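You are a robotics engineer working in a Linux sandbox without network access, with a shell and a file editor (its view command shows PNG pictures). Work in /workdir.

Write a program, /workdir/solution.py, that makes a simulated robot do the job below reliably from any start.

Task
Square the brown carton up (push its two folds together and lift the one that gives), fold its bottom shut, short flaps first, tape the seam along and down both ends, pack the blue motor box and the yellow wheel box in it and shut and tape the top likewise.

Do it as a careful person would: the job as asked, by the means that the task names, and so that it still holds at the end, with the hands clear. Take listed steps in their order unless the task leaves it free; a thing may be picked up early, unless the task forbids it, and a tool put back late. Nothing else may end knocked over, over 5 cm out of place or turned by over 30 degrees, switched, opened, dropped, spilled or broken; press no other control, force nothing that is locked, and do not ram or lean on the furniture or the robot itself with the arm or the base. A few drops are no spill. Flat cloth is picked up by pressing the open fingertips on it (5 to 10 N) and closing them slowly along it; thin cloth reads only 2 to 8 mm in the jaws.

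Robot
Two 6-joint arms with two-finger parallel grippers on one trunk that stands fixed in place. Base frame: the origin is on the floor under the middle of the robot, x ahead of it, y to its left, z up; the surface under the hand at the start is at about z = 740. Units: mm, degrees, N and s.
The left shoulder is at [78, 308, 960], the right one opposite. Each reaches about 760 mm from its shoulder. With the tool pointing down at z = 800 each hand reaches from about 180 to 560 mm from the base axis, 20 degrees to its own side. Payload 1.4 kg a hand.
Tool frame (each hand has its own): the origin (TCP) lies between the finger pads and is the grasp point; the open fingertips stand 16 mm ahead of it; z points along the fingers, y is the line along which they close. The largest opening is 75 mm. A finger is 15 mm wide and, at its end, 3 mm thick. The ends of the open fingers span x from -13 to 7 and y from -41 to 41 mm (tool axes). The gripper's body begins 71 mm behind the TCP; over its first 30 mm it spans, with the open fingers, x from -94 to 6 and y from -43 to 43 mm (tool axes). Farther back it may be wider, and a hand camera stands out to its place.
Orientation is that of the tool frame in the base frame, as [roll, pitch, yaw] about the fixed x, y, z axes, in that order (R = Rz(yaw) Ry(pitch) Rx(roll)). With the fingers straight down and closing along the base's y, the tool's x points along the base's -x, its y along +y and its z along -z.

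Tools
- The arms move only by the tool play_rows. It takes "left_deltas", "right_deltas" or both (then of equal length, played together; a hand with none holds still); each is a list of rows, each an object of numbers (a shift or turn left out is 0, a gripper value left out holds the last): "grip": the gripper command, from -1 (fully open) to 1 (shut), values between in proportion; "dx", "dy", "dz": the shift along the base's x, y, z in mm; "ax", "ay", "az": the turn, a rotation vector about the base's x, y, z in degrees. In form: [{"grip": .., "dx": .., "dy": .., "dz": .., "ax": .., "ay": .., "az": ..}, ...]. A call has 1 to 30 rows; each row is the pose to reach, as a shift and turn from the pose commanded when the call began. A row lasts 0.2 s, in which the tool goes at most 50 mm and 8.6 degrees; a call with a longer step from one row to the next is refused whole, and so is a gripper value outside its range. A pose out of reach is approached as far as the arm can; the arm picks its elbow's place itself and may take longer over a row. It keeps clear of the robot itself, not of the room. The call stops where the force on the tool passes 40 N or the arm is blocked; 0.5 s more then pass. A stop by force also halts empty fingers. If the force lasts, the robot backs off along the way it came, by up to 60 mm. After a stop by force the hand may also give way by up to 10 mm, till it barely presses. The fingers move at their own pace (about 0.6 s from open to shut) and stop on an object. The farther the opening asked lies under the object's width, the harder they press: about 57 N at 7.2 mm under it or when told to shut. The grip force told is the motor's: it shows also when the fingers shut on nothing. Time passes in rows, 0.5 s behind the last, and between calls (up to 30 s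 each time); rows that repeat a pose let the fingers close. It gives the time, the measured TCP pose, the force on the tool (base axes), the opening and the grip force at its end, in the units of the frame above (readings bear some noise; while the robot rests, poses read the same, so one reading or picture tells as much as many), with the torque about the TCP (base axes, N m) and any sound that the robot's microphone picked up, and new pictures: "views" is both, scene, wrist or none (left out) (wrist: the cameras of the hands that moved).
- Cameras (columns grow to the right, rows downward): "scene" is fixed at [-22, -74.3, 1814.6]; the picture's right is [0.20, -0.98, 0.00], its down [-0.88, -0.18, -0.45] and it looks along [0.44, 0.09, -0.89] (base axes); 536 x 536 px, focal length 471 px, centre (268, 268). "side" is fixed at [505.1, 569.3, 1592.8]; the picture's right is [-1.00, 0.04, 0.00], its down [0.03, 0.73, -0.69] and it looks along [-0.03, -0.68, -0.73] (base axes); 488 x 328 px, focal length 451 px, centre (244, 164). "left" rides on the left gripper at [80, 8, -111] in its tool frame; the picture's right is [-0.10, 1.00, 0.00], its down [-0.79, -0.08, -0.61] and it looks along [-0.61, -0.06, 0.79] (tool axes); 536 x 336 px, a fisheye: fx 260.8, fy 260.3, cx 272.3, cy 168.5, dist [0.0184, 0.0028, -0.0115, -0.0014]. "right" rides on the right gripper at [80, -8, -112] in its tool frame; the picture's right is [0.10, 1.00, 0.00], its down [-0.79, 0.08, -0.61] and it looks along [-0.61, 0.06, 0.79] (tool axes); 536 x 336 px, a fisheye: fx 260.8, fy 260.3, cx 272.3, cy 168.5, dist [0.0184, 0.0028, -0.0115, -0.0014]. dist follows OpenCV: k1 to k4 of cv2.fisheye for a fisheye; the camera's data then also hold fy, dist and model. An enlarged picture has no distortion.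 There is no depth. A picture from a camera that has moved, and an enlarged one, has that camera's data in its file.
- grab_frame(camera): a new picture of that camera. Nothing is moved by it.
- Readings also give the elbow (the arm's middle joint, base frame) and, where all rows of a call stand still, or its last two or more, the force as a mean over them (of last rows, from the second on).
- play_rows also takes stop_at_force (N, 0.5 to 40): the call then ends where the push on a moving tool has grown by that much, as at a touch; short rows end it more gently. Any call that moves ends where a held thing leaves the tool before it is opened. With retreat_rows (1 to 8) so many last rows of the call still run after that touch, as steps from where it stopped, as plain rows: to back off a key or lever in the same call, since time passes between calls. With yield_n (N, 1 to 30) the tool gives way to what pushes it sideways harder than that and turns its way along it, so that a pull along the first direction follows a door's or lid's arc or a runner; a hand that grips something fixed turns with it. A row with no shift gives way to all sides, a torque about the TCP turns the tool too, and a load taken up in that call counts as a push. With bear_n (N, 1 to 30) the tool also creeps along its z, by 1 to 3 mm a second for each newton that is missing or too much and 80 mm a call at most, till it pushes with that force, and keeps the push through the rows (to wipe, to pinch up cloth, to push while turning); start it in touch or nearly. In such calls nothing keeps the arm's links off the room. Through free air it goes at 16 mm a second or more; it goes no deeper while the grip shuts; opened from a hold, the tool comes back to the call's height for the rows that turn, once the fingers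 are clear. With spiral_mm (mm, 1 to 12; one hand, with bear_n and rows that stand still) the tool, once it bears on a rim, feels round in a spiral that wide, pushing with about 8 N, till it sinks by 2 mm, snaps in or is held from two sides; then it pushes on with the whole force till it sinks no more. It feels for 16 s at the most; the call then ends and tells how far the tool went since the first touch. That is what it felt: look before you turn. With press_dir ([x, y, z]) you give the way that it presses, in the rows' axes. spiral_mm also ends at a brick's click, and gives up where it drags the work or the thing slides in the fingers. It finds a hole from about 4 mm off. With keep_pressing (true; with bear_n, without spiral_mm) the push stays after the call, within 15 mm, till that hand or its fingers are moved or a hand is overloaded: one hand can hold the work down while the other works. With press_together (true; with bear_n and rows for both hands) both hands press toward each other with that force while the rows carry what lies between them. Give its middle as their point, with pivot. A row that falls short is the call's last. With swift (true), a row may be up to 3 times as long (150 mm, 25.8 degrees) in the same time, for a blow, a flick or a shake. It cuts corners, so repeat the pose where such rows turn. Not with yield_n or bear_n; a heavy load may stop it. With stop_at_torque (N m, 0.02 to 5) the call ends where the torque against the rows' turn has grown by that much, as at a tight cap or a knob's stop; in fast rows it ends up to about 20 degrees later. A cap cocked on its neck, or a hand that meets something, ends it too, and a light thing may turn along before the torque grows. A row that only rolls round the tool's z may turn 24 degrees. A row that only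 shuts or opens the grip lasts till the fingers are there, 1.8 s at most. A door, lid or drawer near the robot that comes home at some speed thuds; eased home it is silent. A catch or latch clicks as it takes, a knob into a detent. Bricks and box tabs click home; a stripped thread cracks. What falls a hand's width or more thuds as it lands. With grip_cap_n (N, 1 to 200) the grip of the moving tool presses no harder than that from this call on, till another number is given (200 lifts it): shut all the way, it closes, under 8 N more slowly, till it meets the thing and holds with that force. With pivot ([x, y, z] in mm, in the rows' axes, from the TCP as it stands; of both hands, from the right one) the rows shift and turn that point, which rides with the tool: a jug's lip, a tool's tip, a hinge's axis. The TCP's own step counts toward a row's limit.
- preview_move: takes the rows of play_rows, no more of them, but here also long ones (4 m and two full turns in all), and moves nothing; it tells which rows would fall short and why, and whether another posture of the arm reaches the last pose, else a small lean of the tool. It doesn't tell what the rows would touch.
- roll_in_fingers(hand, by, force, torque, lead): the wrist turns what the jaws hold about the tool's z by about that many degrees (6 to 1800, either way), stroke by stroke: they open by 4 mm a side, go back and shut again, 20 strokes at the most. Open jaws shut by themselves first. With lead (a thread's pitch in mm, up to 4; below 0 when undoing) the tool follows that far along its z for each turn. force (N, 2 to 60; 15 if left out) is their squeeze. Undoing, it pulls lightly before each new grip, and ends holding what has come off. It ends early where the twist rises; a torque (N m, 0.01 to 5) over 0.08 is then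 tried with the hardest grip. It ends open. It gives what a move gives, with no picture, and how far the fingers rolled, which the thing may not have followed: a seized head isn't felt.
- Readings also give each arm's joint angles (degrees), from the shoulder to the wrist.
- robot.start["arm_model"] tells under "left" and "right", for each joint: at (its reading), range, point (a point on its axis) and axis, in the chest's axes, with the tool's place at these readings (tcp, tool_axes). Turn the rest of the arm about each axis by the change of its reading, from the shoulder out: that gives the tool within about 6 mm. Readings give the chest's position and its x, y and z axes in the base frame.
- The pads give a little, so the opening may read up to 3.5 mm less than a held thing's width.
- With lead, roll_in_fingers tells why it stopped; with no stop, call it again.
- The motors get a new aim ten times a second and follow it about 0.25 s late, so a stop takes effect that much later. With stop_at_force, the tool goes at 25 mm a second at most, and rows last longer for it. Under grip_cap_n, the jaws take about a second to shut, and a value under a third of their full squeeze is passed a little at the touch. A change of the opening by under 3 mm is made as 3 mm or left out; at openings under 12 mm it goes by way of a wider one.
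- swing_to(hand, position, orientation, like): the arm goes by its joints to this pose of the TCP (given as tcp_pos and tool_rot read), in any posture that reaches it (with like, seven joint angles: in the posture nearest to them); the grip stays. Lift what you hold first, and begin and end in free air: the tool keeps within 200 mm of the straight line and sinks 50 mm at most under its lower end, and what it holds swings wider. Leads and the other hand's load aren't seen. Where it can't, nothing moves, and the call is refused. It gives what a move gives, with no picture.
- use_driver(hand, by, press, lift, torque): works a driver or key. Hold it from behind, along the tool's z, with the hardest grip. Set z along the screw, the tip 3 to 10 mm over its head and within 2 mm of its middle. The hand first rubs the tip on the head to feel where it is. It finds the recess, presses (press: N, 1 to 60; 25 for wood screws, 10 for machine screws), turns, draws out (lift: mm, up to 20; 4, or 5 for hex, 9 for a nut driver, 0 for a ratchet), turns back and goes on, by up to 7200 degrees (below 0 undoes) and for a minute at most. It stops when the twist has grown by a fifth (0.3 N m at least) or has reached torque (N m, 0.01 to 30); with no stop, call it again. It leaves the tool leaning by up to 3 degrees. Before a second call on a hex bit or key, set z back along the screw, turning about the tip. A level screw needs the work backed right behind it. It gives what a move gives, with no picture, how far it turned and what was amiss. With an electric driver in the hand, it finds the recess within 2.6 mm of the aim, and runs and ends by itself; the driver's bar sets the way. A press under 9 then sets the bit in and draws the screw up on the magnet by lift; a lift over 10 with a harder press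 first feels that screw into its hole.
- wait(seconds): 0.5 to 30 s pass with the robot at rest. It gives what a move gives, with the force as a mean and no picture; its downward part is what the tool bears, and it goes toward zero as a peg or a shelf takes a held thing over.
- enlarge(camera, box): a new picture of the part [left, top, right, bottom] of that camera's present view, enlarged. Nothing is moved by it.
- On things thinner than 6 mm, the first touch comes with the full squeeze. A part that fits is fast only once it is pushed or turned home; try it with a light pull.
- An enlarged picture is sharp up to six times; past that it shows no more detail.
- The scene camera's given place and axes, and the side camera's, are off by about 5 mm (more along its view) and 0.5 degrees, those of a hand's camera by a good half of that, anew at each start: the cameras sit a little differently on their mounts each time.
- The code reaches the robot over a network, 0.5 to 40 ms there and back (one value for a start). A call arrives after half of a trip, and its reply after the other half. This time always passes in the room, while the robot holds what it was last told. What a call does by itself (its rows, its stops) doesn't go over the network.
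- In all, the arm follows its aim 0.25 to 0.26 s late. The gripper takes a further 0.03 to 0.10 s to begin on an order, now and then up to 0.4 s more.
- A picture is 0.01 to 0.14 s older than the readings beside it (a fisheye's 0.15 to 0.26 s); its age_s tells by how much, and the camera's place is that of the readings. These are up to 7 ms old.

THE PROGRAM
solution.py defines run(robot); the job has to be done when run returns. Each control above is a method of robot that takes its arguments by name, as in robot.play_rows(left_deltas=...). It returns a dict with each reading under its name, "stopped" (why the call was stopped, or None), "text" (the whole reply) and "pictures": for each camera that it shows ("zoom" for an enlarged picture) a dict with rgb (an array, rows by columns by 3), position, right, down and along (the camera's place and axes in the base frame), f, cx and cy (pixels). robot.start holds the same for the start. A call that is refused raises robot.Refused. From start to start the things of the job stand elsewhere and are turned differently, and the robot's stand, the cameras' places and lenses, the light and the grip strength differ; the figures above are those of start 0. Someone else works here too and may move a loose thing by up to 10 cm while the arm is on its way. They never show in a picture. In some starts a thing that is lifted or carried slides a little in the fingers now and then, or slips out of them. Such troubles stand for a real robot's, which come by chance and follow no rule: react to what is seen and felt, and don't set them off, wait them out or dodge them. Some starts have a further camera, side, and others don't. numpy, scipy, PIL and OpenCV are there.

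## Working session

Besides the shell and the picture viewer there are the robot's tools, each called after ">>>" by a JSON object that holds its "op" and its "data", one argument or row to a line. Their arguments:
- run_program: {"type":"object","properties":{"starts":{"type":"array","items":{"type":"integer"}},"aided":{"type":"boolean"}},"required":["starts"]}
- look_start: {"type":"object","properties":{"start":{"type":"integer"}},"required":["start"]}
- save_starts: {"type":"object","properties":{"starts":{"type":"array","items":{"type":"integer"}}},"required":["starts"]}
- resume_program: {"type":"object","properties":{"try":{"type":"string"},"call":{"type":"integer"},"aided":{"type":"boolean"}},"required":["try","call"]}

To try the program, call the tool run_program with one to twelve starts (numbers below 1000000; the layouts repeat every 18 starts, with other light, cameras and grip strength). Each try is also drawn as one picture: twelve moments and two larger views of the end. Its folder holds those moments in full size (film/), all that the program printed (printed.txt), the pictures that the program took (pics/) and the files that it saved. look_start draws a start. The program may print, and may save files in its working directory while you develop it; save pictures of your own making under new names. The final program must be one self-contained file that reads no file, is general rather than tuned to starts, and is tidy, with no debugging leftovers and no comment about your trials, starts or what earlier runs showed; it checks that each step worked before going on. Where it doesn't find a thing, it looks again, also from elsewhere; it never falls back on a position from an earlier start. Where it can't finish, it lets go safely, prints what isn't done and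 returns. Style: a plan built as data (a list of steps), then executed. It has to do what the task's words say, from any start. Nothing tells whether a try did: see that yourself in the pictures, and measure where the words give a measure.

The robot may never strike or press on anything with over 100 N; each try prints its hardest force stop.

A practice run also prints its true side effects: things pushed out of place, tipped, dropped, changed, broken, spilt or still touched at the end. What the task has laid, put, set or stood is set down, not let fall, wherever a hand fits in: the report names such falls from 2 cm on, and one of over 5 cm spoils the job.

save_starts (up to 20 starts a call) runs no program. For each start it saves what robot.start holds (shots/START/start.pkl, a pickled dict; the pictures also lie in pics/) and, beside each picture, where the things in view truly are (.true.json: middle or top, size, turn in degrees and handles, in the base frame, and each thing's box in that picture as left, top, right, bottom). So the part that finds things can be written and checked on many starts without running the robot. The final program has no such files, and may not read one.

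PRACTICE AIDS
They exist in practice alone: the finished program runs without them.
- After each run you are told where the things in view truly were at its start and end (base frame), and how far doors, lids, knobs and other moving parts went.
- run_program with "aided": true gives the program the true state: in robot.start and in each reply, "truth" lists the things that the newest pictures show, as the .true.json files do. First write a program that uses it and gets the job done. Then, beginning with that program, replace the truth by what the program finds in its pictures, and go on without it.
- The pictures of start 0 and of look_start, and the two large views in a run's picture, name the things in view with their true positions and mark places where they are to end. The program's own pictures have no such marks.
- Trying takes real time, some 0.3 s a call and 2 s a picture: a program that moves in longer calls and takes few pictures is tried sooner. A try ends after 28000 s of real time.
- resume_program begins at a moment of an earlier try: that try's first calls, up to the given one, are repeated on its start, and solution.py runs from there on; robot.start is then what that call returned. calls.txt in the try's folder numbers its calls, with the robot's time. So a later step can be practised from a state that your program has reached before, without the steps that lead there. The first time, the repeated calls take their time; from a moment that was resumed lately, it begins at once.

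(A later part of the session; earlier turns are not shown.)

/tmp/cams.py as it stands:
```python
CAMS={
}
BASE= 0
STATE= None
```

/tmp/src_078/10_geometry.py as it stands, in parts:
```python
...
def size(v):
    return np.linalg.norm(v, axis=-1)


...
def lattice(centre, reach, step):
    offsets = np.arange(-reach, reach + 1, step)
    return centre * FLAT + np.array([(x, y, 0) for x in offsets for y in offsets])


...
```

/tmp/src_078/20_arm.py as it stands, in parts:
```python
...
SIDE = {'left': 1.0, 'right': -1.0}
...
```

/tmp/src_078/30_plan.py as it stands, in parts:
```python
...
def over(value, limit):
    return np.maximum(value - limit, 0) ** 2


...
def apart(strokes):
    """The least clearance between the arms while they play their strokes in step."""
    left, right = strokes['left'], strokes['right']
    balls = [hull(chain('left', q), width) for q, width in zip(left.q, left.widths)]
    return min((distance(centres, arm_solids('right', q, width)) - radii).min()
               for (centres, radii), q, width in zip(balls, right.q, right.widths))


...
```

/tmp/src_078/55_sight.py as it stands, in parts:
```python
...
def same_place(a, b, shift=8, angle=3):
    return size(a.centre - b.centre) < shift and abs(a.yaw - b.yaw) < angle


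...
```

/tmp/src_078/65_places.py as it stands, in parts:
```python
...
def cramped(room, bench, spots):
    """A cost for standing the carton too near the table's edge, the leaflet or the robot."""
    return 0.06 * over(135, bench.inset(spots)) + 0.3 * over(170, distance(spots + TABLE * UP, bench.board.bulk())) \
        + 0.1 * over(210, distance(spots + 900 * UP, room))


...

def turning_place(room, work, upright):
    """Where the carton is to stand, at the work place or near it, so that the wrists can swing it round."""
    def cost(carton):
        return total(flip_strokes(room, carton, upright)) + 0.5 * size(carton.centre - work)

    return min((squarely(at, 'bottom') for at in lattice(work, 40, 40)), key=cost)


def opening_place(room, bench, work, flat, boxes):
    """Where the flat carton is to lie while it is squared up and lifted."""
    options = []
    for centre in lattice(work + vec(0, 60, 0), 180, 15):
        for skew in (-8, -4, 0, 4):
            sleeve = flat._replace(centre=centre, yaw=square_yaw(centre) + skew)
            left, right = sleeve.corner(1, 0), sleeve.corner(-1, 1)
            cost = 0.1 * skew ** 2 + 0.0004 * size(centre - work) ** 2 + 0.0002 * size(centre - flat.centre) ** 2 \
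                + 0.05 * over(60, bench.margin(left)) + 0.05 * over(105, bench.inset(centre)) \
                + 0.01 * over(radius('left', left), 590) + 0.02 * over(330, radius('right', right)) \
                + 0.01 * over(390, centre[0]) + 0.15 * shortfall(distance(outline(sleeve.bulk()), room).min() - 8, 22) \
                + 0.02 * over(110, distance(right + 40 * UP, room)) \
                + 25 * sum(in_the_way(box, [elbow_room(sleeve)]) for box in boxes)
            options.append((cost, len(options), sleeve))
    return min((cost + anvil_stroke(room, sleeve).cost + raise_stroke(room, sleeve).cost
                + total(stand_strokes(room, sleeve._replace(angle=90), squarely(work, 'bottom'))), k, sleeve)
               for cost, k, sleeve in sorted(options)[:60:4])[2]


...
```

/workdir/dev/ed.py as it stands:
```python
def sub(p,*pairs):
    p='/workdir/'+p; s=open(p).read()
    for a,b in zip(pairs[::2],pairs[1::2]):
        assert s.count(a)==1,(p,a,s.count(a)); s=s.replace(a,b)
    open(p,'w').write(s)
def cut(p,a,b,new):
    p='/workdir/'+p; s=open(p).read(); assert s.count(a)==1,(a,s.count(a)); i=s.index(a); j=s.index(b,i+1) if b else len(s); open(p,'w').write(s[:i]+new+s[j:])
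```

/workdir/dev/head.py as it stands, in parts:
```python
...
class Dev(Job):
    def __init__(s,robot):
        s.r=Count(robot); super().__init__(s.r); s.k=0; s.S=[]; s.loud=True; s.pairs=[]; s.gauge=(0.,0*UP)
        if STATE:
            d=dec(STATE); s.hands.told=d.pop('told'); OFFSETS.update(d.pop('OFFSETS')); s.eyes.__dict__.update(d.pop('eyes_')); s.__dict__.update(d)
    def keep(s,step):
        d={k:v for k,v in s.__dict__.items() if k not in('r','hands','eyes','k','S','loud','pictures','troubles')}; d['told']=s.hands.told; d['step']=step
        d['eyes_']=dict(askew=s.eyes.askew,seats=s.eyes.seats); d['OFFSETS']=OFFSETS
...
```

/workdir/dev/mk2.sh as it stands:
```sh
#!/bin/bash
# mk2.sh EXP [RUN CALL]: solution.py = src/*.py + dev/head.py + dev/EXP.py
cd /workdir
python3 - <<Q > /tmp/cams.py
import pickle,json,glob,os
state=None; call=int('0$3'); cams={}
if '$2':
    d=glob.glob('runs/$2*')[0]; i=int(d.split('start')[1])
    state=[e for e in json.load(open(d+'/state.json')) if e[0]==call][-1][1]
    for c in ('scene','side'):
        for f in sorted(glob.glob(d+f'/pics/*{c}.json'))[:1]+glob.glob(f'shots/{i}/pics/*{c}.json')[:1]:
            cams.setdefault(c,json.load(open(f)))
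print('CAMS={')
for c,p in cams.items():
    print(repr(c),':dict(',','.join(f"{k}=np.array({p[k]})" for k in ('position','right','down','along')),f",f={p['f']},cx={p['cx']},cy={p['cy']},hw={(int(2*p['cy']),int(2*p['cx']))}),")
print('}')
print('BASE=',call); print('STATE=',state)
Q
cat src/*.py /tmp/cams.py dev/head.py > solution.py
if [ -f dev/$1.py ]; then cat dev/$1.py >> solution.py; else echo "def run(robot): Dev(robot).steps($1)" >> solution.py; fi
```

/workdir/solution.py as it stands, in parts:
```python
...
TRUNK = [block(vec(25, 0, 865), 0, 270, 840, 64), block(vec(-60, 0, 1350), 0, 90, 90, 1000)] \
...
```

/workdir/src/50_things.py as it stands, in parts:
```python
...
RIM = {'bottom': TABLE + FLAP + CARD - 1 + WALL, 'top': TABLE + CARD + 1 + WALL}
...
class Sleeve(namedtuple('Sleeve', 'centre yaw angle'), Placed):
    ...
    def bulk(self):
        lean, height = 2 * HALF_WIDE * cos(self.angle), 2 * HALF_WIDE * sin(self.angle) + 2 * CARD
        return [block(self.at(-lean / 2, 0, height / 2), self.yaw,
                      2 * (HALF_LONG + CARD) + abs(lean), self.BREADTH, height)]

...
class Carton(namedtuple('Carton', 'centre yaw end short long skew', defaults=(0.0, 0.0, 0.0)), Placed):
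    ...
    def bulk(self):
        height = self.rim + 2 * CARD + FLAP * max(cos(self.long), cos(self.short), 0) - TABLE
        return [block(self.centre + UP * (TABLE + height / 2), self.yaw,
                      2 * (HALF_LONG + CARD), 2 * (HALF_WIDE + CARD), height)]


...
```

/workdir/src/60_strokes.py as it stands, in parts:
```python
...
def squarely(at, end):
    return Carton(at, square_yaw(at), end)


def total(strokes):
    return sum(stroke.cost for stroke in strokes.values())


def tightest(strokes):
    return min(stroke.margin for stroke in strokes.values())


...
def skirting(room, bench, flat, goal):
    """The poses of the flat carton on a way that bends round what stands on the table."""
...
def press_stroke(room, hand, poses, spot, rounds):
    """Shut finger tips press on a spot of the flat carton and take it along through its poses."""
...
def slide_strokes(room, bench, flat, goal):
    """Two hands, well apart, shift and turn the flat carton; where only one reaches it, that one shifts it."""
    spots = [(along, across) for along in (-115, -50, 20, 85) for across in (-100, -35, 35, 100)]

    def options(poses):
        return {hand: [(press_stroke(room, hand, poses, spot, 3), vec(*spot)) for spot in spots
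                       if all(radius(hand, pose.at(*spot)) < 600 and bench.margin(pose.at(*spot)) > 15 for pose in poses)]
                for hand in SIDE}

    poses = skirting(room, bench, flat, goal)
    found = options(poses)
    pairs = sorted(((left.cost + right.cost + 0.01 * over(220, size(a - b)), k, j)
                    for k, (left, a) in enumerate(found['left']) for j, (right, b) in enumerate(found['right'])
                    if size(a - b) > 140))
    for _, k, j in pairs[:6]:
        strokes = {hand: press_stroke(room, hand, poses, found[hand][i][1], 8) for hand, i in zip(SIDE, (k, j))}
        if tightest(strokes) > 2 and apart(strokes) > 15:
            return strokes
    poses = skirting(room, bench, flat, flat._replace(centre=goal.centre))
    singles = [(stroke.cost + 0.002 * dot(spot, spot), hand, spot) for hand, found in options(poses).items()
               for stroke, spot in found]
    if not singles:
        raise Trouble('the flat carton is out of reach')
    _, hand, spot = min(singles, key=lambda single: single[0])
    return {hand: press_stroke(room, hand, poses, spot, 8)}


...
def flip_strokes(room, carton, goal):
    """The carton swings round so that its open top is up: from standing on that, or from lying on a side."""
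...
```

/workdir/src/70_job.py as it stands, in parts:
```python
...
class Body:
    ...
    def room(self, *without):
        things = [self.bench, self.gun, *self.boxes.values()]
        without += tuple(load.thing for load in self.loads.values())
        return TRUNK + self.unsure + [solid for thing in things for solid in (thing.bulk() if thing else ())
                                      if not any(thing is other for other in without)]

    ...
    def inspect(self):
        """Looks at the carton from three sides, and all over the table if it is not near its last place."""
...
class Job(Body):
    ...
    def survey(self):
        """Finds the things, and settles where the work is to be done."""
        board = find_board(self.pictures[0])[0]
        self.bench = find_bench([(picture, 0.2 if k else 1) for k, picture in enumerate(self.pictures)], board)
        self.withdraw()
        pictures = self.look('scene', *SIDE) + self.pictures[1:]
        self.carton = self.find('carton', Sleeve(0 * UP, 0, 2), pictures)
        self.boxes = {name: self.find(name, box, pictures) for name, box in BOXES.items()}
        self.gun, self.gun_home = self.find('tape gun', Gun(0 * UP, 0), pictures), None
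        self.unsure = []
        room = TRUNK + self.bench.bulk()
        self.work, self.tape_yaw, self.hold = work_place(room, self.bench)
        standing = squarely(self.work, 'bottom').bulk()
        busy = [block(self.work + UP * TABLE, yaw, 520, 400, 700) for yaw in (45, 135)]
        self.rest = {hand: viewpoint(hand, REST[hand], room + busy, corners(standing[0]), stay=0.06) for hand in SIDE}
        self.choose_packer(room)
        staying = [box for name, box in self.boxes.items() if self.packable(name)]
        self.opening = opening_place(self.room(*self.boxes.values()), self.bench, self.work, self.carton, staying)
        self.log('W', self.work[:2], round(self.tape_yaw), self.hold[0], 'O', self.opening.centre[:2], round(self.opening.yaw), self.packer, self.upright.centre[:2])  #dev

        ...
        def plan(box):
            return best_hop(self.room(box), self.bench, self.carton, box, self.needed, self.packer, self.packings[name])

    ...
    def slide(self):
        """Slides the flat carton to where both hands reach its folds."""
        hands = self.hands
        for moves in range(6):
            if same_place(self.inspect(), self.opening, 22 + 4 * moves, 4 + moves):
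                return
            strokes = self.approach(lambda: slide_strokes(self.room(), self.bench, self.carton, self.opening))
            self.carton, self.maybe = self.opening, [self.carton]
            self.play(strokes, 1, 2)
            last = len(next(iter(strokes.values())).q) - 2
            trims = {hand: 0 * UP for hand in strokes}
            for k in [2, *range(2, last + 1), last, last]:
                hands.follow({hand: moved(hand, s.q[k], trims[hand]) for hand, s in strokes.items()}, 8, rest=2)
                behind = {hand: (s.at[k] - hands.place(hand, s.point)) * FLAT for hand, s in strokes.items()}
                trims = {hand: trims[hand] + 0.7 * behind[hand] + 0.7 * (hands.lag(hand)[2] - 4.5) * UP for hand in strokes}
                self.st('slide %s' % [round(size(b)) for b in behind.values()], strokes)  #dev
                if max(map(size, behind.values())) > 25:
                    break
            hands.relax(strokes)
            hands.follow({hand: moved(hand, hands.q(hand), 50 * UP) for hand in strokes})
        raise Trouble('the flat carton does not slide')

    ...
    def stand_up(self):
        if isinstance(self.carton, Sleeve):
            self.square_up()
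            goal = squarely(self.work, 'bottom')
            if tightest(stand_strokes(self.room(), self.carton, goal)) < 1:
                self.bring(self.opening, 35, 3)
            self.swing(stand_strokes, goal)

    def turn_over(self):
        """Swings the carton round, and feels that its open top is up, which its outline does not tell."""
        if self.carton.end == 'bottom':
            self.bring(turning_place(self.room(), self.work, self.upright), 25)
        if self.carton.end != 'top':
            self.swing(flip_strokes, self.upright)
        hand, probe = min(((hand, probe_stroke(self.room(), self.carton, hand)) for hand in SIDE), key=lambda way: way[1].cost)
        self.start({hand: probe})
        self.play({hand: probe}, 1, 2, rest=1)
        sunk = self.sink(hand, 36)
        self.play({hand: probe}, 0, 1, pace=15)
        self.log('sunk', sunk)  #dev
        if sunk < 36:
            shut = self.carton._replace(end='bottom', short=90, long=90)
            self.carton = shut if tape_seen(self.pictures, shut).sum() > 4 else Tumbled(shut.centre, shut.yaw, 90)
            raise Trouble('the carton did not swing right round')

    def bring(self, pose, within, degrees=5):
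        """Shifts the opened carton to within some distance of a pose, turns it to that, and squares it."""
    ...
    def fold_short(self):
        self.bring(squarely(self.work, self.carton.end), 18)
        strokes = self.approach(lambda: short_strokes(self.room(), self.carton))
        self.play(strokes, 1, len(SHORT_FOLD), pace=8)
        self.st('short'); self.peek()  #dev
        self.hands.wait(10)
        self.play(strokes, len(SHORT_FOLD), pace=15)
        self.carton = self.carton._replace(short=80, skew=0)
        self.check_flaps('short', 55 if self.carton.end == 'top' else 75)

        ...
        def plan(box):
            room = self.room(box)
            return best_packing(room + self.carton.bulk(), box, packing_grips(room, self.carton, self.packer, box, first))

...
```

```bash
cd /workdir; python3 - <<'E'
import sys; sys.path.insert(0,'dev')
from ed import *
cut('src/60_strokes.py','''    poses = skirting(room, bench, flat, goal)
    found = options(poses)''','''    poses = skirting(room, bench, flat, flat._replace(centre=goal.centre))''','''    for share in (1, 0.65, 0.4, 0.25) if size(goal.centre - flat.centre) < 50 else (1,):
        poses = skirting(room, bench, flat, goal._replace(yaw=flat.yaw + share * (goal.yaw - flat.yaw)))
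        found = options(poses)
        pairs = sorted(((left.cost + right.cost + 0.01 * over(220, size(a - b)), k, j)
                        for k, (left, a) in enumerate(found['left']) for j, (right, b) in enumerate(found['right'])
                        if size(a - b) > 140))
        for _, k, j in pairs[:6]:
            strokes = {hand: press_stroke(room, hand, poses, found[hand][i][1], 8) for hand, i in zip(SIDE, (k, j))}
            if tightest(strokes) > 2 and apart(strokes) > 15:
                return strokes
''')
sub('src/60_strokes.py','''    """Two hands, well apart, shift and turn the flat carton; where only one reaches it, that one shifts it."""''',
'''    """Two hands, well apart, shift the flat carton and turn it as far as they can; where only one reaches it,
    that one shifts it."""''')
sub('src/70_job.py','''        for moves in range(6):
            if same_place(self.inspect(), self.opening, 22 + 4 * moves, 4 + moves):''','''        for moves in range(9):
            if same_place(self.inspect(), self.opening, 22 + 2.5 * moves, 4 + 0.6 * moves):''',
'''            self.carton, self.maybe = self.opening, [self.carton]
''','''            self.carton, self.maybe = self.opening, [self.opening._replace(yaw=self.carton.yaw), self.carton]
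''')
E
cat dev/dv2.py | head -70; sed -n 200,280p src/50_things.py; cat /tmp/d1.txt /tmp/d2.txt | head -50
```

```text
import sys,pickle,json,glob,os,time
for _f in sorted(glob.glob('/workdir/src/*.py')): exec(compile(open(_f).read(),_f,'exec'))
from PIL import Image
_s=open('/workdir/dev/dv.py').read(); exec(_s[_s.index('from PIL'):])
exec(open('/workdir/dev/cam.py').read().replace('project(','proj('))
TRUTHS=json.load(open('/workdir/dev/truths.json'))
def truth(i): return TRUTHS[str(i%18)]
def layout(i):
    T=truth(i); ins=T['brown carton inside']; yaw=ins['yaw']%180
    for n,off in (('brown carton',0),('brown carton left wall',-35),('brown carton back wall',170),('brown carton right wall',205)):
        if n in T: c=vec(*T[n]['centre'][:2],0)+heading(yaw)*off; break
    B={7:(740,-3,-87.5),9:(729,0,-90),17:(705,20,-90)}.get(i%18) or (*T['leaflet']['centre'][:2],T['leaflet']['yaw'])
    inward=heading(B[2]+90); board=Board(vec(B[0],B[1],0)-96*inward,B[2]+180); bench=Bench(board.at(0,-100)*FLAT,board.yaw,board)
    g=T['red tape gun']; gun=Gun(vec(*g['centre'][:2],0),g['yaw'])
    boxes={k:BOXES[k]._replace(centre=vec(*T[k]['centre'][:2],0),yaw=T[k]['yaw']) for k in BOXES}
    return bench,Sleeve(c,yaw,2),gun,boxes

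np.set_printoptions(precision=1,suppress=True,linewidth=170)
def screens_of(r):
    S=[corners(TRUNK[0]._replace(half=TRUNK[0].half+12))]+[corners(s) for s in TRUNK[2:]]
    for h in SIDE:
        R=Rotation.from_euler('xyz',r[h+'_tool_rot'],degrees=True).as_matrix()
        S+=arm_parts(h,joints(h,np.array(r[h+'_tcp_pos']),R)[0],r[h+'_width'])
    return S
def shot(i,cam='scene'):
    s=start(i); return Picture(s['pictures'][cam],screens_of(s))
def outl(im,cam,parts,col=(0,255,0)):
    for p in parts: cv2.polylines(im,[cv2.convexHull((np.clip(project(cam,p),-5000,5000)*16).astype(np.int32))],True,col,1,cv2.LINE_AA,4)
    return im
def runpics(d):
    """[(call, path, camera, truth dict, readings)] for pictures of a dev run"""
    L=[json.loads(l) for l in open(d+'/truth.jsonl')]; L=[l for l in L if l[0]>L[0][0] or len(l[1])==1]
    F=[f for f in sorted(glob.glob(d+'/pics/*.png')) if not os.path.basename(f).startswith('000')]
    out=[]
    for l,f in zip(L,F):
        assert l[1][0] in f,(l[:2],f)
        out.append((l[0],f,l[1][0],{t['name']:t for t in l[2]},{h+k:v for h in SIDE for k,v in zip(('_tcp_pos','_tool_rot','_width'),l[3][h])}))
    return out
def wristpic(f,i,width=75):
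    cam=loadpic(f); h='left' if 'left' in f else 'right'; s=start(i); c0=s['pictures'][h]
    M=lambda c:np.column_stack([c['right'],c['down'],c['along']])
    R0=Rotation.from_euler('xyz',s[h+'_tool_rot'],degrees=True).as_matrix()
    R=M(cam)@M(c0).T@R0; tcp=cam['position']-R@(R0.T@(c0['position']-np.array(s[h+'_tcp_pos'])))
    return Picture(cam,arm_parts(h,joints(h,tcp,R)[0],width)),tcp,R
from scipy.optimize import least_squares
def camM(c): return np.column_stack([c['right'],c['down'],c['along']])
def movecam(c,x):
    M=turn(x[3:6])@camM(c); return {**c,'position':c['position']+x[:3],'right':M[:,0],'down':M[:,1],'along':M[:,2]}
def truecam(c,things):
    obs=[]
    for t in things:
        if 'box' not in t or 'size' not in t or 'centre' not in t or t.get('tilt') or 'carton' in t['name']: continue
        P=corners(block(vec(*t['centre']),t['yaw'],*t['size']))
        d=unit(P-c['position'])@c['along']
        if d.min()>0.25: obs.append((P,vec(*t['box']),t['name']))
    def res(x):
        cc=movecam(c,x); r=[]
        for P,b,n in obs:
            px=project(cc,P)+0.5; r+=list(np.r_[px.min(0),px.max(0)]-b)
        return np.r_[r,x[:3]/20,x[3:]/5]
    if len(obs)<2: return None
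    s=least_squares(res,np.zeros(6),loss='soft_l1'); cov=np.linalg.inv(s.jac.T@s.jac)*0.25
    return s.x,np.sqrt(np.diag(cov)),s.fun[:-6],[o[2] for o in obs]
OFFSETS.update({h:np.zeros(6) for h in SIDE})
def _dec(x):
    if isinstance(x,list): return [_dec(v) for v in x]
    if not isinstance(x,dict): return x
    if 'NT' in x: return globals()[x['NT']](*_dec(x['v']))
    if 'A' in x: return np.array(x['A'])
    if 'D' in x: return {k:_dec(v) for k,v in x['D']}
                (141.5, -50.5, -18, 12), (141.5, -50.5, 18, 12))


class Hold(namedtuple('Hold', 'place tilt cost')):
    """A hold on the gun's handle. Farther back and more tilted it is less firm, but keeps the hand higher."""

    @property
    def grip(self):
        return vec(self.place, -17, -3)

    @property
    def tool(self):
        return axes(mix(-UP, vec(1, 0, 0), self.tilt), vec(1, 0, 0))

    def in_hand(self, points):
        return (points - self.grip) @ self.tool

    @property
    def load(self):
        return np.column_stack([self.in_hand(GUN_BALLS[:, :3]), GUN_BALLS[:, 3]])

    @property
    def weight(self):
        return self.in_hand(GUN_MASS), GUN_WEIGHT


HOLDS = Hold(-38, 15, 0), Hold(-60, 22, 20), Hold(-80, 29, 40)


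class Gun(namedtuple('Gun', 'centre yaw')):
    """The tape gun, lying on its side. It is known by its red parts, the handle and the roll's hub."""
    paint = 'red'

    def place(self, point):
        return self.centre + UP * GUN_HEIGHT + point @ turn(-UP * self.yaw)

    def parts(self):
        return [self.place(part) for part in GUN_PARTS]

    def bulk(self):
        return [block(self.place(vec(*middle)), self.yaw, *lengths) for middle, lengths in (
            ((36, 8.5, -2), (104, 104, 54)), ((-88, -17, -5), (130, 24, 44)), ((115, -35, 0), (80, 56, 56)))]


class Board(namedtuple('Board', 'centre yaw'), Placed):
    """The leaflet on its stand, given by the middle of its foot."""
    LEAN = 30

    @property
    def normal(self):
        return mix(UP, self.across, self.LEAN - 90)

    def spot(self, right, up):
        return self.at(0, 0, 4) - right[..., None] * self.along + up[..., None] * mix(UP, self.across, self.LEAN)

    def meets(self, eye, rays):
        hits = eye - self.at() + rays * dot(self.at() - eye, self.normal) / np.minimum(dot(rays, self.normal), -0.01)[..., None]
        return (np.abs(dot(hits, self.along)) < 210) & (np.abs(hits[..., 2] - 135) < 135)

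    def bulk(self):
        R = axes(mix(UP, self.across, self.LEAN), self.across)
        return [Solid(self.at() + R @ vec(30, 0, 152), R, vec(32, 214, 158)),
                block(self.at(0, 140, 80), self.yaw, 428, 110, 160)]


class Bench(namedtuple('Bench', 'centre yaw board'), Placed):
    """The table, whose long axis points to the left, and what stands round it."""
    LENGTH, DEPTH = 1200.0, 600.0
    # From the table's middle, to the left and back: back wall, left wall, its shelf and brackets, cabinet.
    AROUND = (((-1500, 305, 0), (1500, 500, 2000)), ((630, -1500, 0), (900, 500, 2000)),
              ((515, -320, 1215), (700, 300, 2000)), ((580, -310, 1030), (700, 300, 1215)),
              ((-1200, -600, 0), (-790, 300, 2000)))

    def inset(self, points):
        """How far points lie behind the table's front edge."""
        return dot(points - self.centre, self.across) + self.DEPTH / 2

    def margin(self, points):
        """How far points lie from the nearest edge of the table."""
        return np.minimum(self.DEPTH / 2 - np.abs(dot(points - self.centre, self.across)),
                          self.LENGTH / 2 - np.abs(dot(points - self.centre, self.along)))
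```

```bash
cd /workdir; sed -n 1,210p src/55_sight.py
```

```text
# -------------------------------------------------------------------------------------------- sight

# Range of hues, and the strength of colour at which a paint begins.
PAINTS = {'card': (-72, -38, 0.2), 'print': (-72, -38, 0.13), 'red': (-28, 20, 0.45),
          'yellow': (-105, -70, 0.3), 'blue': (100, 160, 0.28)}


def project(camera, points):
    """Pixels of points in a camera's picture."""
    x, y, z = (dot(points - camera['position'], np.asarray(camera[axis])) for axis in ('right', 'down', 'along'))
    scale = 1 / np.maximum(z, 1e-3)
    if camera.get('model') == 'fisheye':
        off = np.hypot(x, y) + 1e-9
        angle = np.minimum(np.arctan2(off, z), 1.45)
        scale = angle * np.polyval([*camera['dist'][::-1], 1], angle ** 2) / off
    return np.stack([camera['cx'] + camera['f'] * x * scale,
                     camera['cy'] + camera.get('fy', camera['f']) * y * scale], -1) - 0.5


def draw(canvas, pixels, value=1):
    """Fills the convex outline of some pixels."""
    cv2.fillConvexPoly(canvas, cv2.convexHull((np.clip(pixels, -5000, 5000) * 16).astype(np.int32)), value, shift=4)


class Picture:
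    """A camera's picture as hue and strength of colour, with the convex parts that hide some of it."""

    def __init__(self, camera, screens):
        self.camera, self.screens = camera, screens
        rgb = cv2.GaussianBlur(camera['rgb'].astype(np.float32), (0, 0), 0.6)
        light = np.log(rgb + 2)
        tint = light[..., [0, 2]] - light[..., 1:2]
        grey = (np.abs(tint).max(-1) < 0.16) & (rgb[..., 1] > 50) & (rgb.max(-1) < 250)
        if grey.any():
            tint -= np.median(tint[grey], 0)
        hidden = np.zeros(rgb.shape[:2], np.uint8)
        for part in screens:
            if size(part.mean(0) - camera['position']) < 45:
                continue
            if len(part) == 8:
                part = np.linspace(part[:, None], part[None], 9).reshape(-1, 3)
            part = part[dot(unit(part - camera['position']), camera['along']) > 0.2]
            if len(part) > 2:
                draw(hidden, project(camera, part))
        self.layers = np.dstack([tint, rgb.max(-1), (1 - hidden) * (rgb.max(-1) > 14)]).astype(np.float32)

    def sample(self, points):
        """Two tints, brightness, and whether the sight is free, for rows of points."""
        pixels = project(self.camera, points).astype(np.float32)
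        return cv2.remap(self.layers, pixels[..., 0], pixels[..., 1], cv2.INTER_LINEAR)


def evidence(layers, paint):
    """1 where a paint is, -1 where it is not, and 0 where that cannot be seen."""
    low, high, least = PAINTS[paint]
    hue, bright = atan2(layers[..., 1], layers[..., 0]), layers[..., 2]
    found = np.clip((size(layers[..., :2]) / least - 0.6) / 0.8, 0, 1) * (hue > low) * (hue < high) * (bright > 22)
    return (found - (1 - found) * layers[..., 3] * (bright > 45)).astype(np.float32)


def shifted(points, pivot, moves):
    """Points after each of some moves, which are a shift along x and y and a turn about a pivot."""
    return (points - pivot) @ turn(-moves[:, 2:] * UP) + pivot + (moves * FLAT)[:, None]


def after(thing, move):
    return thing._replace(centre=thing.centre + move * FLAT, yaw=thing.yaw + move[2])


def same_place(a, b, shift=8, angle=3):
    return size(a.centre - b.centre) < shift and abs(a.yaw - b.yaw) < angle


def extent(thing):
    """The middle of a thing's shape, and how far the shape reaches from there."""
    points = np.vstack(thing.parts())
    middle = (points.min(0) + points.max(0)) / 2
    return middle, size(points - middle).max()


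class View:
    """The part of a picture around a point, as evidence for a paint. What speaks against the paint counts
    less far from it, where something unknown may be in the way. If the bench is given, paint that is seen
    beyond the table's edge or on the leaflet counts less too, and the colour of card not at all."""
    PIXELS = 220

    def __init__(self, picture, centre, span, paint, bench=None):
        eye, n = picture.camera['position'], self.PIXELS
        R = axes(centre - eye, picture.camera['right'])
        self.camera = dict(position=eye, right=R[:, 0], down=R[:, 1], along=R[:, 2], cx=n / 2, cy=n / 2,
                           f=n * max(size(centre - eye) / span, 0.4))
        steps = (np.arange(n) + 0.5 - n / 2) / self.camera['f']
        rays = R[:, 2] + steps[None, :, None] * R[:, 0] + steps[:, None, None] * R[:, 1]
        found = evidence(picture.sample(eye + rays), paint)
        away = cv2.distanceTransform((found < 0.5).astype(np.uint8), cv2.DIST_L2, 3)
        self.evidence = np.where(found < 0, found * (0.35 + 0.65 * np.exp(-away / 12)), found)
        self.known = np.abs(found)
        if bench:
            beyond = bench.margin(eye + rays * (TABLE - eye[2]) / np.minimum(rays[..., 2:], -0.01)) < 0
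            self.evidence[(beyond | bench.board.meets(eye, rays) & (paint == 'card')) & (found > 0)] *= 0.25 * (paint != 'card')

    def cover(self, outlines):
        canvas = np.zeros((self.PIXELS, self.PIXELS), np.uint8)
        for pixels in outlines:
            draw(canvas, pixels)
        return canvas

    def under(self, parts):
        """The evidence for and against a shape, that for its paint close round it, and the share of it that is seen."""
        cover = self.cover(project(self.camera, part) for part in parts)
        inside, round_it = self.evidence[cover > 0], self.evidence[cv2.dilate(cover, np.ones((25, 25))) > cover]
        return vec(inside[inside > 0].sum(), -inside[inside < 0].sum(), round_it[round_it > 0].sum(),
                   self.known[cover > 0].sum() / (cover.sum() + 1))

    def scores(self, parts, pivot, moves):
        """The evidence under a shape for each of some shifts and turns of it."""
        cuts = np.cumsum([len(part) for part in parts])[:-1]
        covers = (self.cover(np.split(pixels, cuts)) for pixels in project(self.camera, shifted(np.vstack(parts), pivot, moves)))
        return np.array([cv2.mean(self.evidence, cover)[0] * cv2.countNonZero(cover) for cover in covers])


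def views_of(pictures, thing, margin=20, bench=None):
    """The views that show the most of a thing's place, and of a margin round it."""
    middle, reach = extent(thing)
    views = [View(picture, middle, 2.1 * reach + 2 * margin, thing.paint, bench) for picture in pictures
             if size(middle - picture.camera['position']) > reach + 20]
    return sorted(views, key=lambda view: -view.known.mean() * (0.5 - view.camera['along'][2]))[:3]


class Match(namedtuple('Match', 'thing score seen share', defaults=(0, 0, 0))):
    """How well a thing fits: the share of it that the best view shows (of the gun, of its most hidden part),
    and how far shape and paint coincide."""

    @property
    def likely(self):
        return self.score > 400 and self.share > 0.6

    @property
    def good(self):
        least = {'card': 0.4, 'red': 0.15}.get(self.thing.paint, 0.55 if self.share > 0.88 else 0.7)
        return self.share > 0.72 and self.seen > least


def fit(views, thing, spread=(8, 8, 3), starts=((0, 0, 0),), rounds=10):
    """Shifts and turns a thing till its shape covers the most of its paint."""
    if not views:
        return Match(thing)
    parts = thing.parts()
    thing = after(thing, search(lambda moves: -sum(view.scores(parts, thing.centre, moves) for view in views),
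                                starts, vec(*spread), rounds, crowd=40))
    paint, lack, spill, _ = sum(view.under(thing.parts()) for view in views)
    groups = [[part] for part in thing.parts()] if isinstance(thing, Gun) else [thing.parts()]
    seen = min(max(view.under(group)[3] for view in views) for group in groups)
    return Match(thing, paint - lack, seen, paint / (paint + lack + spill + 1))


def locate(pictures, thing, stray=110, turns=(-24, -12, 0, 12, 24), bench=None):
    """A thing that should be near the place where it was last known."""
    match = fit(views_of(pictures, thing, bench=bench), thing)
    if not (match.good and match.share > 0.88 and size(match.thing.centre - thing.centre) < 12):
        middle, reach = extent(thing)
        lever, step = (thing.centre - middle) * FLAT, min(0.5 * reach, 44)
        starts = [shift + turn(UP * yaw) @ lever - lever + yaw * UP for yaw in turns
                  for shift in lattice(0 * UP, step * round(stray / step), step)]
        thing = fit(views_of(pictures, thing, stray, bench), thing, (step / 2, step / 2, 8), starts).thing
        match = fit(views_of(pictures, thing, bench=bench), thing)
    return match


def choose(pictures, things):
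    """That one of some things which the pictures show near its place, in the shape that fits best."""
    def shaped(thing):
        if len(thing.shapes()) == 1:
            return thing
        views = views_of(pictures, thing, 110)
        return max((fit(views, shape, (20, 20, 8), lattice(0 * UP, 80, 40), rounds=8) for shape in thing.shapes()),
                   key=lambda match: match.score).thing

    return max((locate(pictures, shaped(thing)) for thing in things), key=lambda match: (match.good, match.share))


def seek(pictures, bench, thing, turns):
    """The best match for a thing anywhere on the table."""
    middle, reach = extent(thing)
    s, t = np.meshgrid(np.arange(-576, 577, 6.0), np.arange(-276, 277, 6.0))
    table = bench.at(s[..., None], t[..., None], middle[2] - TABLE)
    found = np.array([evidence(picture.sample(table), thing.paint) for picture in pictures])
    found = np.where(found < 0, 0.2 * found, found).sum(0) / (np.abs(found).sum(0) + 0.5)
    core, surround = (cv2.GaussianBlur(found, (0, 0), k * min(reach / 18, 10)) for k in (1, 3))
    blobs = core - np.maximum(surround, 0)
    matches = []
    while len(matches) < 3 and blobs.max() > 0.05 and not any(match.good for match in matches):
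        spot = table.reshape(-1, 3)[blobs.argmax()]
        blobs[size(table - spot) < reach] = -1
        matches.append(locate(pictures, after(thing, (spot - middle) * FLAT), 0.45 * reach, turns, bench))
    return max(matches, key=lambda match: (match.good, match.likely, match.share), default=Match(thing))


def flap_angles(views, carton, kind):
    """For each of two flaps, the angles at which it fits the carton's outline about as well as at the best one."""
    angles, ranges = np.arange(0, 96, 5), []
    for side in (1, -1):
        others = [corners(solid) for key, solid in carton.flaps().items() if key != (kind, side)] + [carton.body()]
        scores = np.array([sum(view.under(others + [corners(carton.flap(kind, side, angle))]) @ (1, -1, 0, 0) for view in views)
                           for angle in angles])
        ranges.append(angles[scores > scores.max() - 40][[0, -1]])
    return np.array(ranges)


def tape_contrast(pictures, carton, spots, normal):
```

```bash
cd /workdir; F='^  File\|^    [a-z]\|^ *$\|line [0-9]'; echo 55; awk '/ 3 clear the/,/ 4 bring the/' runs/072_start55/log.txt | grep -v "$F" | cut -c1-200 | head -30; awk '/ 6 stand it/,/ 8 fold the long/' runs/072_start55/log.txt | grep -v "$F"| cut -c1-200 | head -40; echo 62; awk '/ 3 clear the/,/ 4 bring the/' runs/072_start62/log.txt | grep -v "$F"| cut -c1-200 | head -30; cat /tmp/d1.txt /tmp/d2.txt | head -50
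```

```text
55
[70] 3 clear the work place t=137
  [74] blue motor box [626. -88.] 172  seen 0.93 share 0.92 ERR [3. 2.] -0.8
Could not clear the work place: the blue motor box is not between the fingers.
    _, grip, goal = self.take_box(name, plan, self.fetch)
TROUBLE in 3 : the blue motor box is not between the fingers
  [76] now |l p[ 285.  264. 1042.] e[ 0.  1. -0.] F[ 0. -1. -1.] w75 |r p[625. -88. 777.] e[-0.  0. -1.] F[-2. -1.  0.] w0 
     x1 [ 507. -263.] 48 w 2/- B 0/0/0/0 T 0/-/0/0 t0
  [87] carton [ 509. -260.] 48 [2] seen 0.99 share 0.95 ERR [4. 2.] -0.5 w 2/2 B 0/0/0/0 T -/-/0/0 t0
  [91] blue motor box [536. -48.] 174  seen 0.23 share 0.90 ERR [-0.  1.] 1.5
  [95] seek blue motor box [535. -50.] 172  seen 0.90 share 0.90 ERR [-1. -1.] -0.8
  [98] blue motor box [538. -45.] 171  seen 0.92 share 0.92 ERR [2. 4.] -1.2
  [101] lifted |r p[537. -47. 850.] e[-1. -2. -3.] F[ 0.  1. -3.] w52 
   hop blue motor box ('right', 0, -27, 0, 0, 0) [   0. -625.] 80
  [108] blue motor box [  -3. -634.] 80  seen 0.94 share 0.91 ERR [-7. -5.] 0.3 <<<
  [112] yellow wheel box [697.  51.] 53  seen 1.00 share 0.89 ERR [8. 4.] -7.3 <<<
  [115] lifted |r p[681.  32. 847.] e[-2. -0. -3.] F[ 8.  4. -1.] w52 
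   hop yellow wheel box ('right', 180, -59, 24, -14, 0) [ 200. -775.] -54
  [122] yellow wheel box [ 205. -797.] -56  seen 0.99 share 0.93 ERR [  3. -14.] 4.9 <<<
  [126] yellow wheel box [ 202. -786.] -61  seen 0.99 share 0.91 ERR [-1. -3.] -0.1
  [129] lifted |r p[ 202. -786.  842.] e[ 0.  1. -3.] F[ 0. -3. -1.] w49 
   hop yellow wheel box ('right', 180, -18, 0, 0, 0) [ 100. -550.] -41
  [135] yellow wheel box [  99. -549.] -41  seen 0.98 share 0.93 ERR [-1. -1.] -0.5
[136] 4 bring the flat carton within reach t=318
[238] 6 stand it with its bottom up t=467
  [255] carton [ 438. -202.] 64 [104] seen 0.99 share 0.91 ERR [ -7. -15.] -0.9 w -/93 B 0/0/0/0 T -/0/0/0 t0 <<<
VISIONFAIL 255 inspect
  [261] still [ 440. -201.] 66 [104] seen 0.99 share 0.91 ERR [ -5. -14.] 1.3 <<<
  [266] pinched |l p[472. -43. 829.] e[ 4.  3. -0.] F[-2.  4. -1.] w0 |r p[ 352. -290.  831.] e[-2. -1. -3.] F[-0. -5. -1.] w0 
  [268] hanging |l p[531. -13. 960.] e[ 3.  4. -1.] F[-1.  4. -1.] w0 |r p[ 459. -278.  964.] e[-0. -2. -1.] F[-3. -2. -1.] w0 
     x3 [ 486. -144.] 74 w 92/92 B 0/0/0/0 T 0/0/0/0 t106
  [277] carton [ 498. -146.] 74 ['bottom', 0, 0, 0] seen 0.98 share 0.89 ERR [4. 0.] -0.1 w 92/92 B 0/0/0/0 T -/0/0/- t90
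[277] 7 fold the short bottom flaps t=530
   margins {'l': (-9, 216), 'r': (2, 27)}
Could not fold the short bottom flaps: the hands cannot reach there.
TROUBLE in 7 : the hands cannot reach there
  [277] now |l p[ 286.  263. 1043.] e[1. 1. 1.] F[2. 1. 1.] w0 |r p[ 264. -416. 1027.] e[0. 0. 0.] F[ 1.  0. -0.] w0 
     x4 [ 496. -146.] 74 w 92/92 B 0/0/0/0 T -/0/0/- t90
  [286] carton [ 498. -146.] 74 ['bottom', 0, 0, 0] seen 0.98 share 0.89 ERR [4. 0.] -0.9 w 92/92 B 0/0/0/0 T -/0/0/- t90
   margins {'l': (-9, 235), 'r': (2, 27)}
Could not fold the short bottom flaps: the hands cannot reach there.
TROUBLE in 7 : the hands cannot reach there
  [286] now |l p[ 285.  263. 1042.] e[1. 1. 0.] F[2. 1. 1.] w14 |r p[ 264. -416. 1027.] e[ 0. -0.  0.] F[0. 1. 1.] w14 
     x5 [ 496. -146.] 74 w 92/92 B 0/0/0/0 T -/0/0/- t90
  [295] carton [ 497. -146.] 75 ['bottom', 0, 0, 0] seen 0.98 share 0.89 ERR [ 3. -0.] 0.1 w 92/92 B 0/0/0/0 T -/0/0/- t90
   margins {'l': (-9, 212), 'r': (2, 27)}
  [303] still [ 497. -137.] 74 ['bottom', 0, 0, 0] seen 0.76 share 0.88 ERR [3. 9.] -0.9 <<<
  [313] carton [ 498. -148.] 75 ['bottom', 0, 0, 0] seen 0.98 share 0.89 ERR [ 4. -2.] 0.2 w 92/92 B 0/0/0/0 T -/0/0/- t90
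   margins {'l': (-9, 212), 'r': (2, 27)}
  [317] short |l p[480. -64. 881.] e[  1. -34.  33.] F[-7.  2. 32.] w40 |r p[ 453. -216.  898.] e[-0. 14.  2.] F[2. 5. 1.] w40 
  [325] carton [ 498. -145.] 72 ['bottom', 80, 0, 0] seen 0.98 share 0.91 ERR [5. 0.] -0.4 w 88/88 B 91/89/0/-1 T -/0/1/- t90
   short [[5, 95], [30, 95]]
[325] 8 fold the long bottom flaps t=617
62
[71] 3 clear the work place t=136
  [75] yellow wheel box [ 529. -110.] 136  seen 0.97 share 0.93 ERR [3. 1.] -0.0
Could not clear the work place: the yellow wheel box is not between the fingers.
    _, grip, goal = self.take_box(name, plan, self.fetch)
TROUBLE in 3 : the yellow wheel box is not between the fingers
  [77] now |l p[ 269.  293. 1024.] e[-1. -0. -0.] F[1. 0. 1.] w75 |r p[ 528. -110.  770.] e[-1.  1. -0.] F[-2. -1.  0.] w0 
     x1 [ 400. -209.] 45 w 2/2 B 0/0/0/0 T 0/0/0/0 t0
  [87] carton [ 392. -204.] 47 [2] seen 0.97 share 0.97 ERR [-1. -0.] 0.4 w 2/2 B -/0/0/0 T 0/0/0/0 t0
  [91] yellow wheel box [487. -34.] 137  seen 0.44 share 0.93 ERR [4. 1.] 0.6
  [95] seek yellow wheel box [487. -35.] 137  seen 0.97 share 0.89 ERR [ 4. -0.] 0.7
  [98] yellow wheel box [483. -28.] 137  seen 0.93 share 0.89 ERR [0. 7.] 0.3
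  [101] lifted |r p[482. -28. 842.] e[-1. -0. -3.] F[ 0.  1. -3.] w49 
   hop yellow wheel box ('right', 180, 0, 0, 0, 0) [  50. -725.] -91
  [108] yellow wheel box [  45. -723.] -91  seen 0.93 share 0.92 ERR [-5. -3.] 0.1
  [112] blue motor box [639. -60.] 157  seen 0.89 share 0.94 ERR [8. 0.] 0.5 <<<
  [115] lifted |r p[637. -61. 851.] e[-3. -0. -5.] F[-4. -2. -3.] w52 
   hop blue motor box ('right', 0, -54, 0, 0, 0) [ 300. -700.] 101
  [122] blue motor box [ 300. -706.] 101  seen 0.89 share 0.95 ERR [ 1. -5.] 0.1
[123] 4 bring the flat carton within reach t=285
```

```bash
cd /workdir; sleep 240; cat /tmp/d1.txt /tmp/d2.txt | head -80; ps aux | grep dry2 | head -3
```

```text
agent    16173  0.0  0.0   4320  2644 ?        S    05:34   0:00 grep dry2
```

```bash
cd /workdir; python3 - <<'E'
import sys; sys.path.insert(0,'dev')
from ed import *
cut('src/65_places.py','def turning_place(','def opening_place(','''def place_for(plan, room, bench, work, end):
    """Where the carton is to stand, at the work place or near it, so that the hands can play the strokes of a plan."""
    spots = lattice(work, 40, 40)
    costs = 0.5 * size(spots - work) + cramped(room, bench, spots) + [total(plan(room, squarely(at, end))) for at in spots]
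    return squarely(spots[costs.argmin()], end)


''')
sub('src/65_places.py','''def opening_place(room, bench, work, flat, boxes):
    """Where the flat carton is to lie while it is squared up and lifted."""
    options = []
''','''def opening_place(room, bench, standing, flat, boxes):
    """Where the flat carton is to lie while it is squared up, and lifted to where it is to stand."""
    options, work = [], standing.centre
''',"sleeve._replace(angle=90), squarely(work, 'bottom'))), k, sleeve)","sleeve._replace(angle=90), standing)), k, sleeve)")
sub('src/70_job.py',"""        standing = squarely(self.work, 'bottom').bulk()
""","""        self.folding = {end: place_for(short_strokes, room, self.bench, self.work, end) for end in RIM}
        standing = squarely(self.work, 'bottom').bulk()
""","self.bench, self.work, self.carton, staying)","self.bench, self.folding['bottom'], self.carton, staying)",
"""            goal = squarely(self.work, 'bottom')
""","""            goal = self.folding['bottom']
""","self.bring(turning_place(self.room(), self.work, self.upright), 25)",
"""self.bring(place_for(lambda room, carton: flip_strokes(room, carton, self.upright),
                                 self.room(), self.bench, self.work, 'bottom'), 25)""",
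"self.bring(squarely(self.work, self.carton.end), 18)","self.bring(self.folding[self.carton.end], 18)",
"""[(wing_strokes, goal)] * (here.winged and (moves > 0 or here.end == 'top')) \\
""","""[(wing_strokes, goal)] * here.winged \\
""","self.packer, self.upright.centre[:2])  #dev","self.packer, self.upright.centre[:2], 'F', *((c.centre - self.work)[:2] for c in self.folding.values()))  #dev")
E
sed -n 1,120p src/10_geometry.py; sleep 200; cat /tmp/dry_all.txt
```

```text
import contextlib
import itertools
import math
from collections import namedtuple

import cv2
import numpy as np
from scipy.optimize import least_squares
from scipy.spatial.transform import Rotation

# ----------------------------------------------------------------------------------------- geometry
# Lengths are in mm, angles in degrees and forces in N, all in the base frame.

D2R = math.pi / 180
UP = np.array([0.0, 0.0, 1.0])
FLAT = np.array([1.0, 1.0, 0.0])
TABLE = 740.0


def vec(*values):
    return np.array(values, float)


def size(v):
    return np.linalg.norm(v, axis=-1)


def unit(v):
    v = np.asarray(v, float)
    return v / (size(v)[..., None] + 1e-12)


def dot(a, b):
    return np.sum(a * b, -1)


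def sin(angle):
    return np.sin(np.multiply(angle, D2R))


def cos(angle):
    return np.cos(np.multiply(angle, D2R))


def atan2(y, x):
    return np.arctan2(y, x) / D2R


def wrap(angle, period=360):
    return (angle + period / 2) % period - period / 2


def mix(a, b, angle):
    """The direction a, turned by an angle towards the direction b at right angles to it."""
    return a * cos(angle)[..., None] + b * sin(angle)[..., None]


def heading(angle):
    return mix(vec(1, 0, 0), vec(0, 1, 0), angle)


def bearing(v):
    return atan2(v[..., 1], v[..., 0])


def turn(rotvec):
    rotvec = np.asarray(rotvec, float)
    return Rotation.from_rotvec(rotvec.reshape(-1, 3) * D2R).as_matrix().reshape(rotvec.shape + (3,))


def turn_between(start, end):
    return Rotation.from_matrix(end @ start.T).as_rotvec() / D2R


def axes(z, x):
    """The orientation whose z axis is z and whose x axis is as near to x as it can be."""
    z = unit(z)
    x = unit(x - z * dot(x, z))
    return np.column_stack([x, np.cross(z, x), z])


def lattice(centre, reach, step):
    offsets = np.arange(-reach, reach + 1, step)
    return centre * FLAT + np.array([(x, y, 0) for x in offsets for y in offsets])


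Solid = namedtuple('Solid', 'centre axes half')


def block(centre, yaw, *lengths):
    return Solid(centre, turn(UP * yaw), vec(*lengths) / 2)


def corners(solid):
    return solid.centre + (np.array(list(itertools.product((-1, 1), repeat=3))) * solid.half) @ solid.axes.T


def distance(points, solids):
    """Signed distance from each point to the nearest solid."""
    flat = points.reshape(-1, 3).astype(np.float32)
    best = np.full(len(flat), 500, np.float32)
    for centre, R, half in solids:
        x, y, z = np.abs(R.T.astype(np.float32) @ flat.T - (centre @ R).astype(np.float32)[:, None]) \
            - half.astype(np.float32)[:, None]
        outside = np.sqrt(np.maximum(x, 0) ** 2 + np.maximum(y, 0) ** 2 + np.maximum(z, 0) ** 2)
        np.minimum(best, outside + np.minimum(np.maximum(np.maximum(x, y), z), 0), out=best)
    return best.reshape(points.shape[:-1])


def search(cost, start, spread, rounds=10, crowd=120, shrink=0.72):
    """Minimises a cost that rates many candidates at once, by a narrowing random search."""
    noise = np.random.default_rng(0)
    best = np.atleast_2d(np.asarray(start, float))
    for i in range(rounds):
        parents = best[noise.integers(len(best), size=crowd)]
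        tried = np.vstack([best, parents + noise.normal(size=parents.shape) * spread * shrink ** i])
        best = tried[np.argsort(cost(tried))[:4]]
    return best[0]
```

```bash
cd /workdir; python3 - <<'E'
import sys; sys.path.insert(0,'dev')
from ed import *
sub('dev/head.py',"s.__dict__.update(d)\n","s.__dict__.update(d)\n            if 'folding' not in d and 'work' in d: s.folding={e:place_for(short_strokes,TRUNK+s.bench.bulk(),s.bench,s.work,e) for e in RIM}\n")
E
bash dev/mk2.sh "17,loud=(10,14,15)" 072_start69 370; python3 -c "import ast;ast.parse(open('solution.py').read())"; grep -n "^\[" runs/072_start69/log.txt | head -14; cat /tmp/dry_all.txt
```

```text
1:[0] 0 find the table t=0
2:[5] 1 calibrate the arms and cameras t=6
5:[64] 2 find the things t=130
13:[70] 3 clear the work place t=143
26:[111] 4 bring the flat carton within reach t=276
46:[171] 5 square the carton up t=362
55:[218] 6 stand it with its bottom up t=439
60:[241] 7 fold the short bottom flaps t=487
65:[263] 8 fold the long bottom flaps t=533
72:[310] 9 tape the bottom t=626
89:[370] 10 turn the carton over t=778
97:[419] 11 pack the blue motor box t=868
```

>>> {"op": "resume_program", "data": {
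  "try": "072_start69",
  "call": 370,
  "aided": true
}}

```text
start 69: the program ran to its end; ended at 1419 s after 336 calls; force stops 0; side effects: none; picture: runs/078_start69/film.png
truly, at the start (base frame, mm): brown carton middle [470.0, -138.0, 742.0], turned -135.0 degrees; blue motor box middle [746.0, -37.0, 764.0], turned -169.0 degrees; brown carton inside top [439.0, -106.0, 828.0], turned -135.0 degrees; yellow wheel box middle [548.0, 137.0, 760.0], turned 106.0 degrees; brown carton back bottom flap middle [284.0, -192.0, 752.0], turned to 0.0 degrees (shut 90.0, open 0.0); brown carton right bottom flap middle [262.0, -219.0, 745.0], turned to -0.0 degrees (shut 90.0, open 0.0); brown carton back wall middle [350.0, -258.0, 752.0], turned to 178.0 degrees (shut 90.0, open 0.0); brown carton right wall middle [325.0, -283.0, 745.0], turned to 2.0 degrees (shut 90.0, open 0.0); brown carton front bottom flap middle [404.0, -71.0, 742.0], turned to 0.0 degrees (shut 90.0, open 0.0); brown carton left bottom flap middle [431.0, -49.0, 749.0], turned to 0.0 degrees (shut 90.0, open 0.0); brown carton back top flap middle [417.0, -324.0, 752.0], turned to 0.0 degrees (shut 90.0, open 0.0); brown carton right top flap middle [389.0, -346.0, 745.0], turned to -0.0 degrees (shut 90.0, open 0.0); brown carton left wall middle [495.0, -113.0, 749.0], turned to 2.0 degrees (shut 90.0, open 0.0); brown carton front top flap middle [537.0, -204.0, 742.0], turned to 0.0 degrees (shut 90.0, open 0.0); brown carton left top flap middle [559.0, -176.0, 749.0], turned to 0.0 degrees (shut 90.0, open 0.0); red tape gun middle [183.0, -460.0, 769.0], turned -35.0 degrees
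truly, at the end (base frame, mm): brown carton middle [529.0, 8.0, 792.0], turned -43.0 degrees; red tape gun middle [176.0, -460.0, 769.0], turned -36.0 degrees; brown carton left wall middle [379.0, 30.0, 792.0], turned to 91.7 degrees (shut 90.0, open 0.0); brown carton left top flap middle [409.0, -1.0, 839.0], turned to 90.0 degrees (shut 90.0, open 0.0); brown carton front top flap middle [499.0, -24.0, 843.0], turned to 90.3 degrees (shut 90.0, open 0.0); brown carton back top flap middle [436.0, -84.0, 843.0], turned to 90.2 degrees (shut 90.0, open 0.0); brown carton back wall middle [406.0, -115.0, 792.0], turned to 88.3 degrees (shut 90.0, open 0.0); leaflet middle [621.0, -409.0, 873.0], turned -135.0 degrees
truly, parts that move: brown carton back bottom flap turns from 90 (shut) to 0 (open) degrees: 0 at the start, 0 to 90.3 on the way, 90 at the end; brown carton right bottom flap turns from 90 (shut) to 0 (open) degrees: -0 at the start, -0 to 92.7 on the way, 89.7 at the end; brown carton back wall turns from 90 (shut) to 0 (open) degrees: 178 at the start, 88.3 to 178 on the way, 88.3 at the end; brown carton right wall turns from 90 (shut) to 0 (open) degrees: 2 at the start, 2 to 91.7 on the way, 91.7 at the end; brown carton front bottom flap turns from 90 (shut) to 0 (open) degrees: 0 at the start, 0 to 90.3 on the way, 90 at the end; brown carton left bottom flap turns from 90 (shut) to 0 (open) degrees: 0 at the start, 0 to 90.5 on the way, 89.8 at the end; brown carton back top flap turns from 90 (shut) to 0 (open) degrees: 0 at the start, -1.2 to 90.4 on the way, 90.2 at the end; brown carton right top flap turns from 90 (shut) to 0 (open) degrees: -0 at the start, -0.2 to 153.5 on the way, 93.1 at the end
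[706] end t=1420
```

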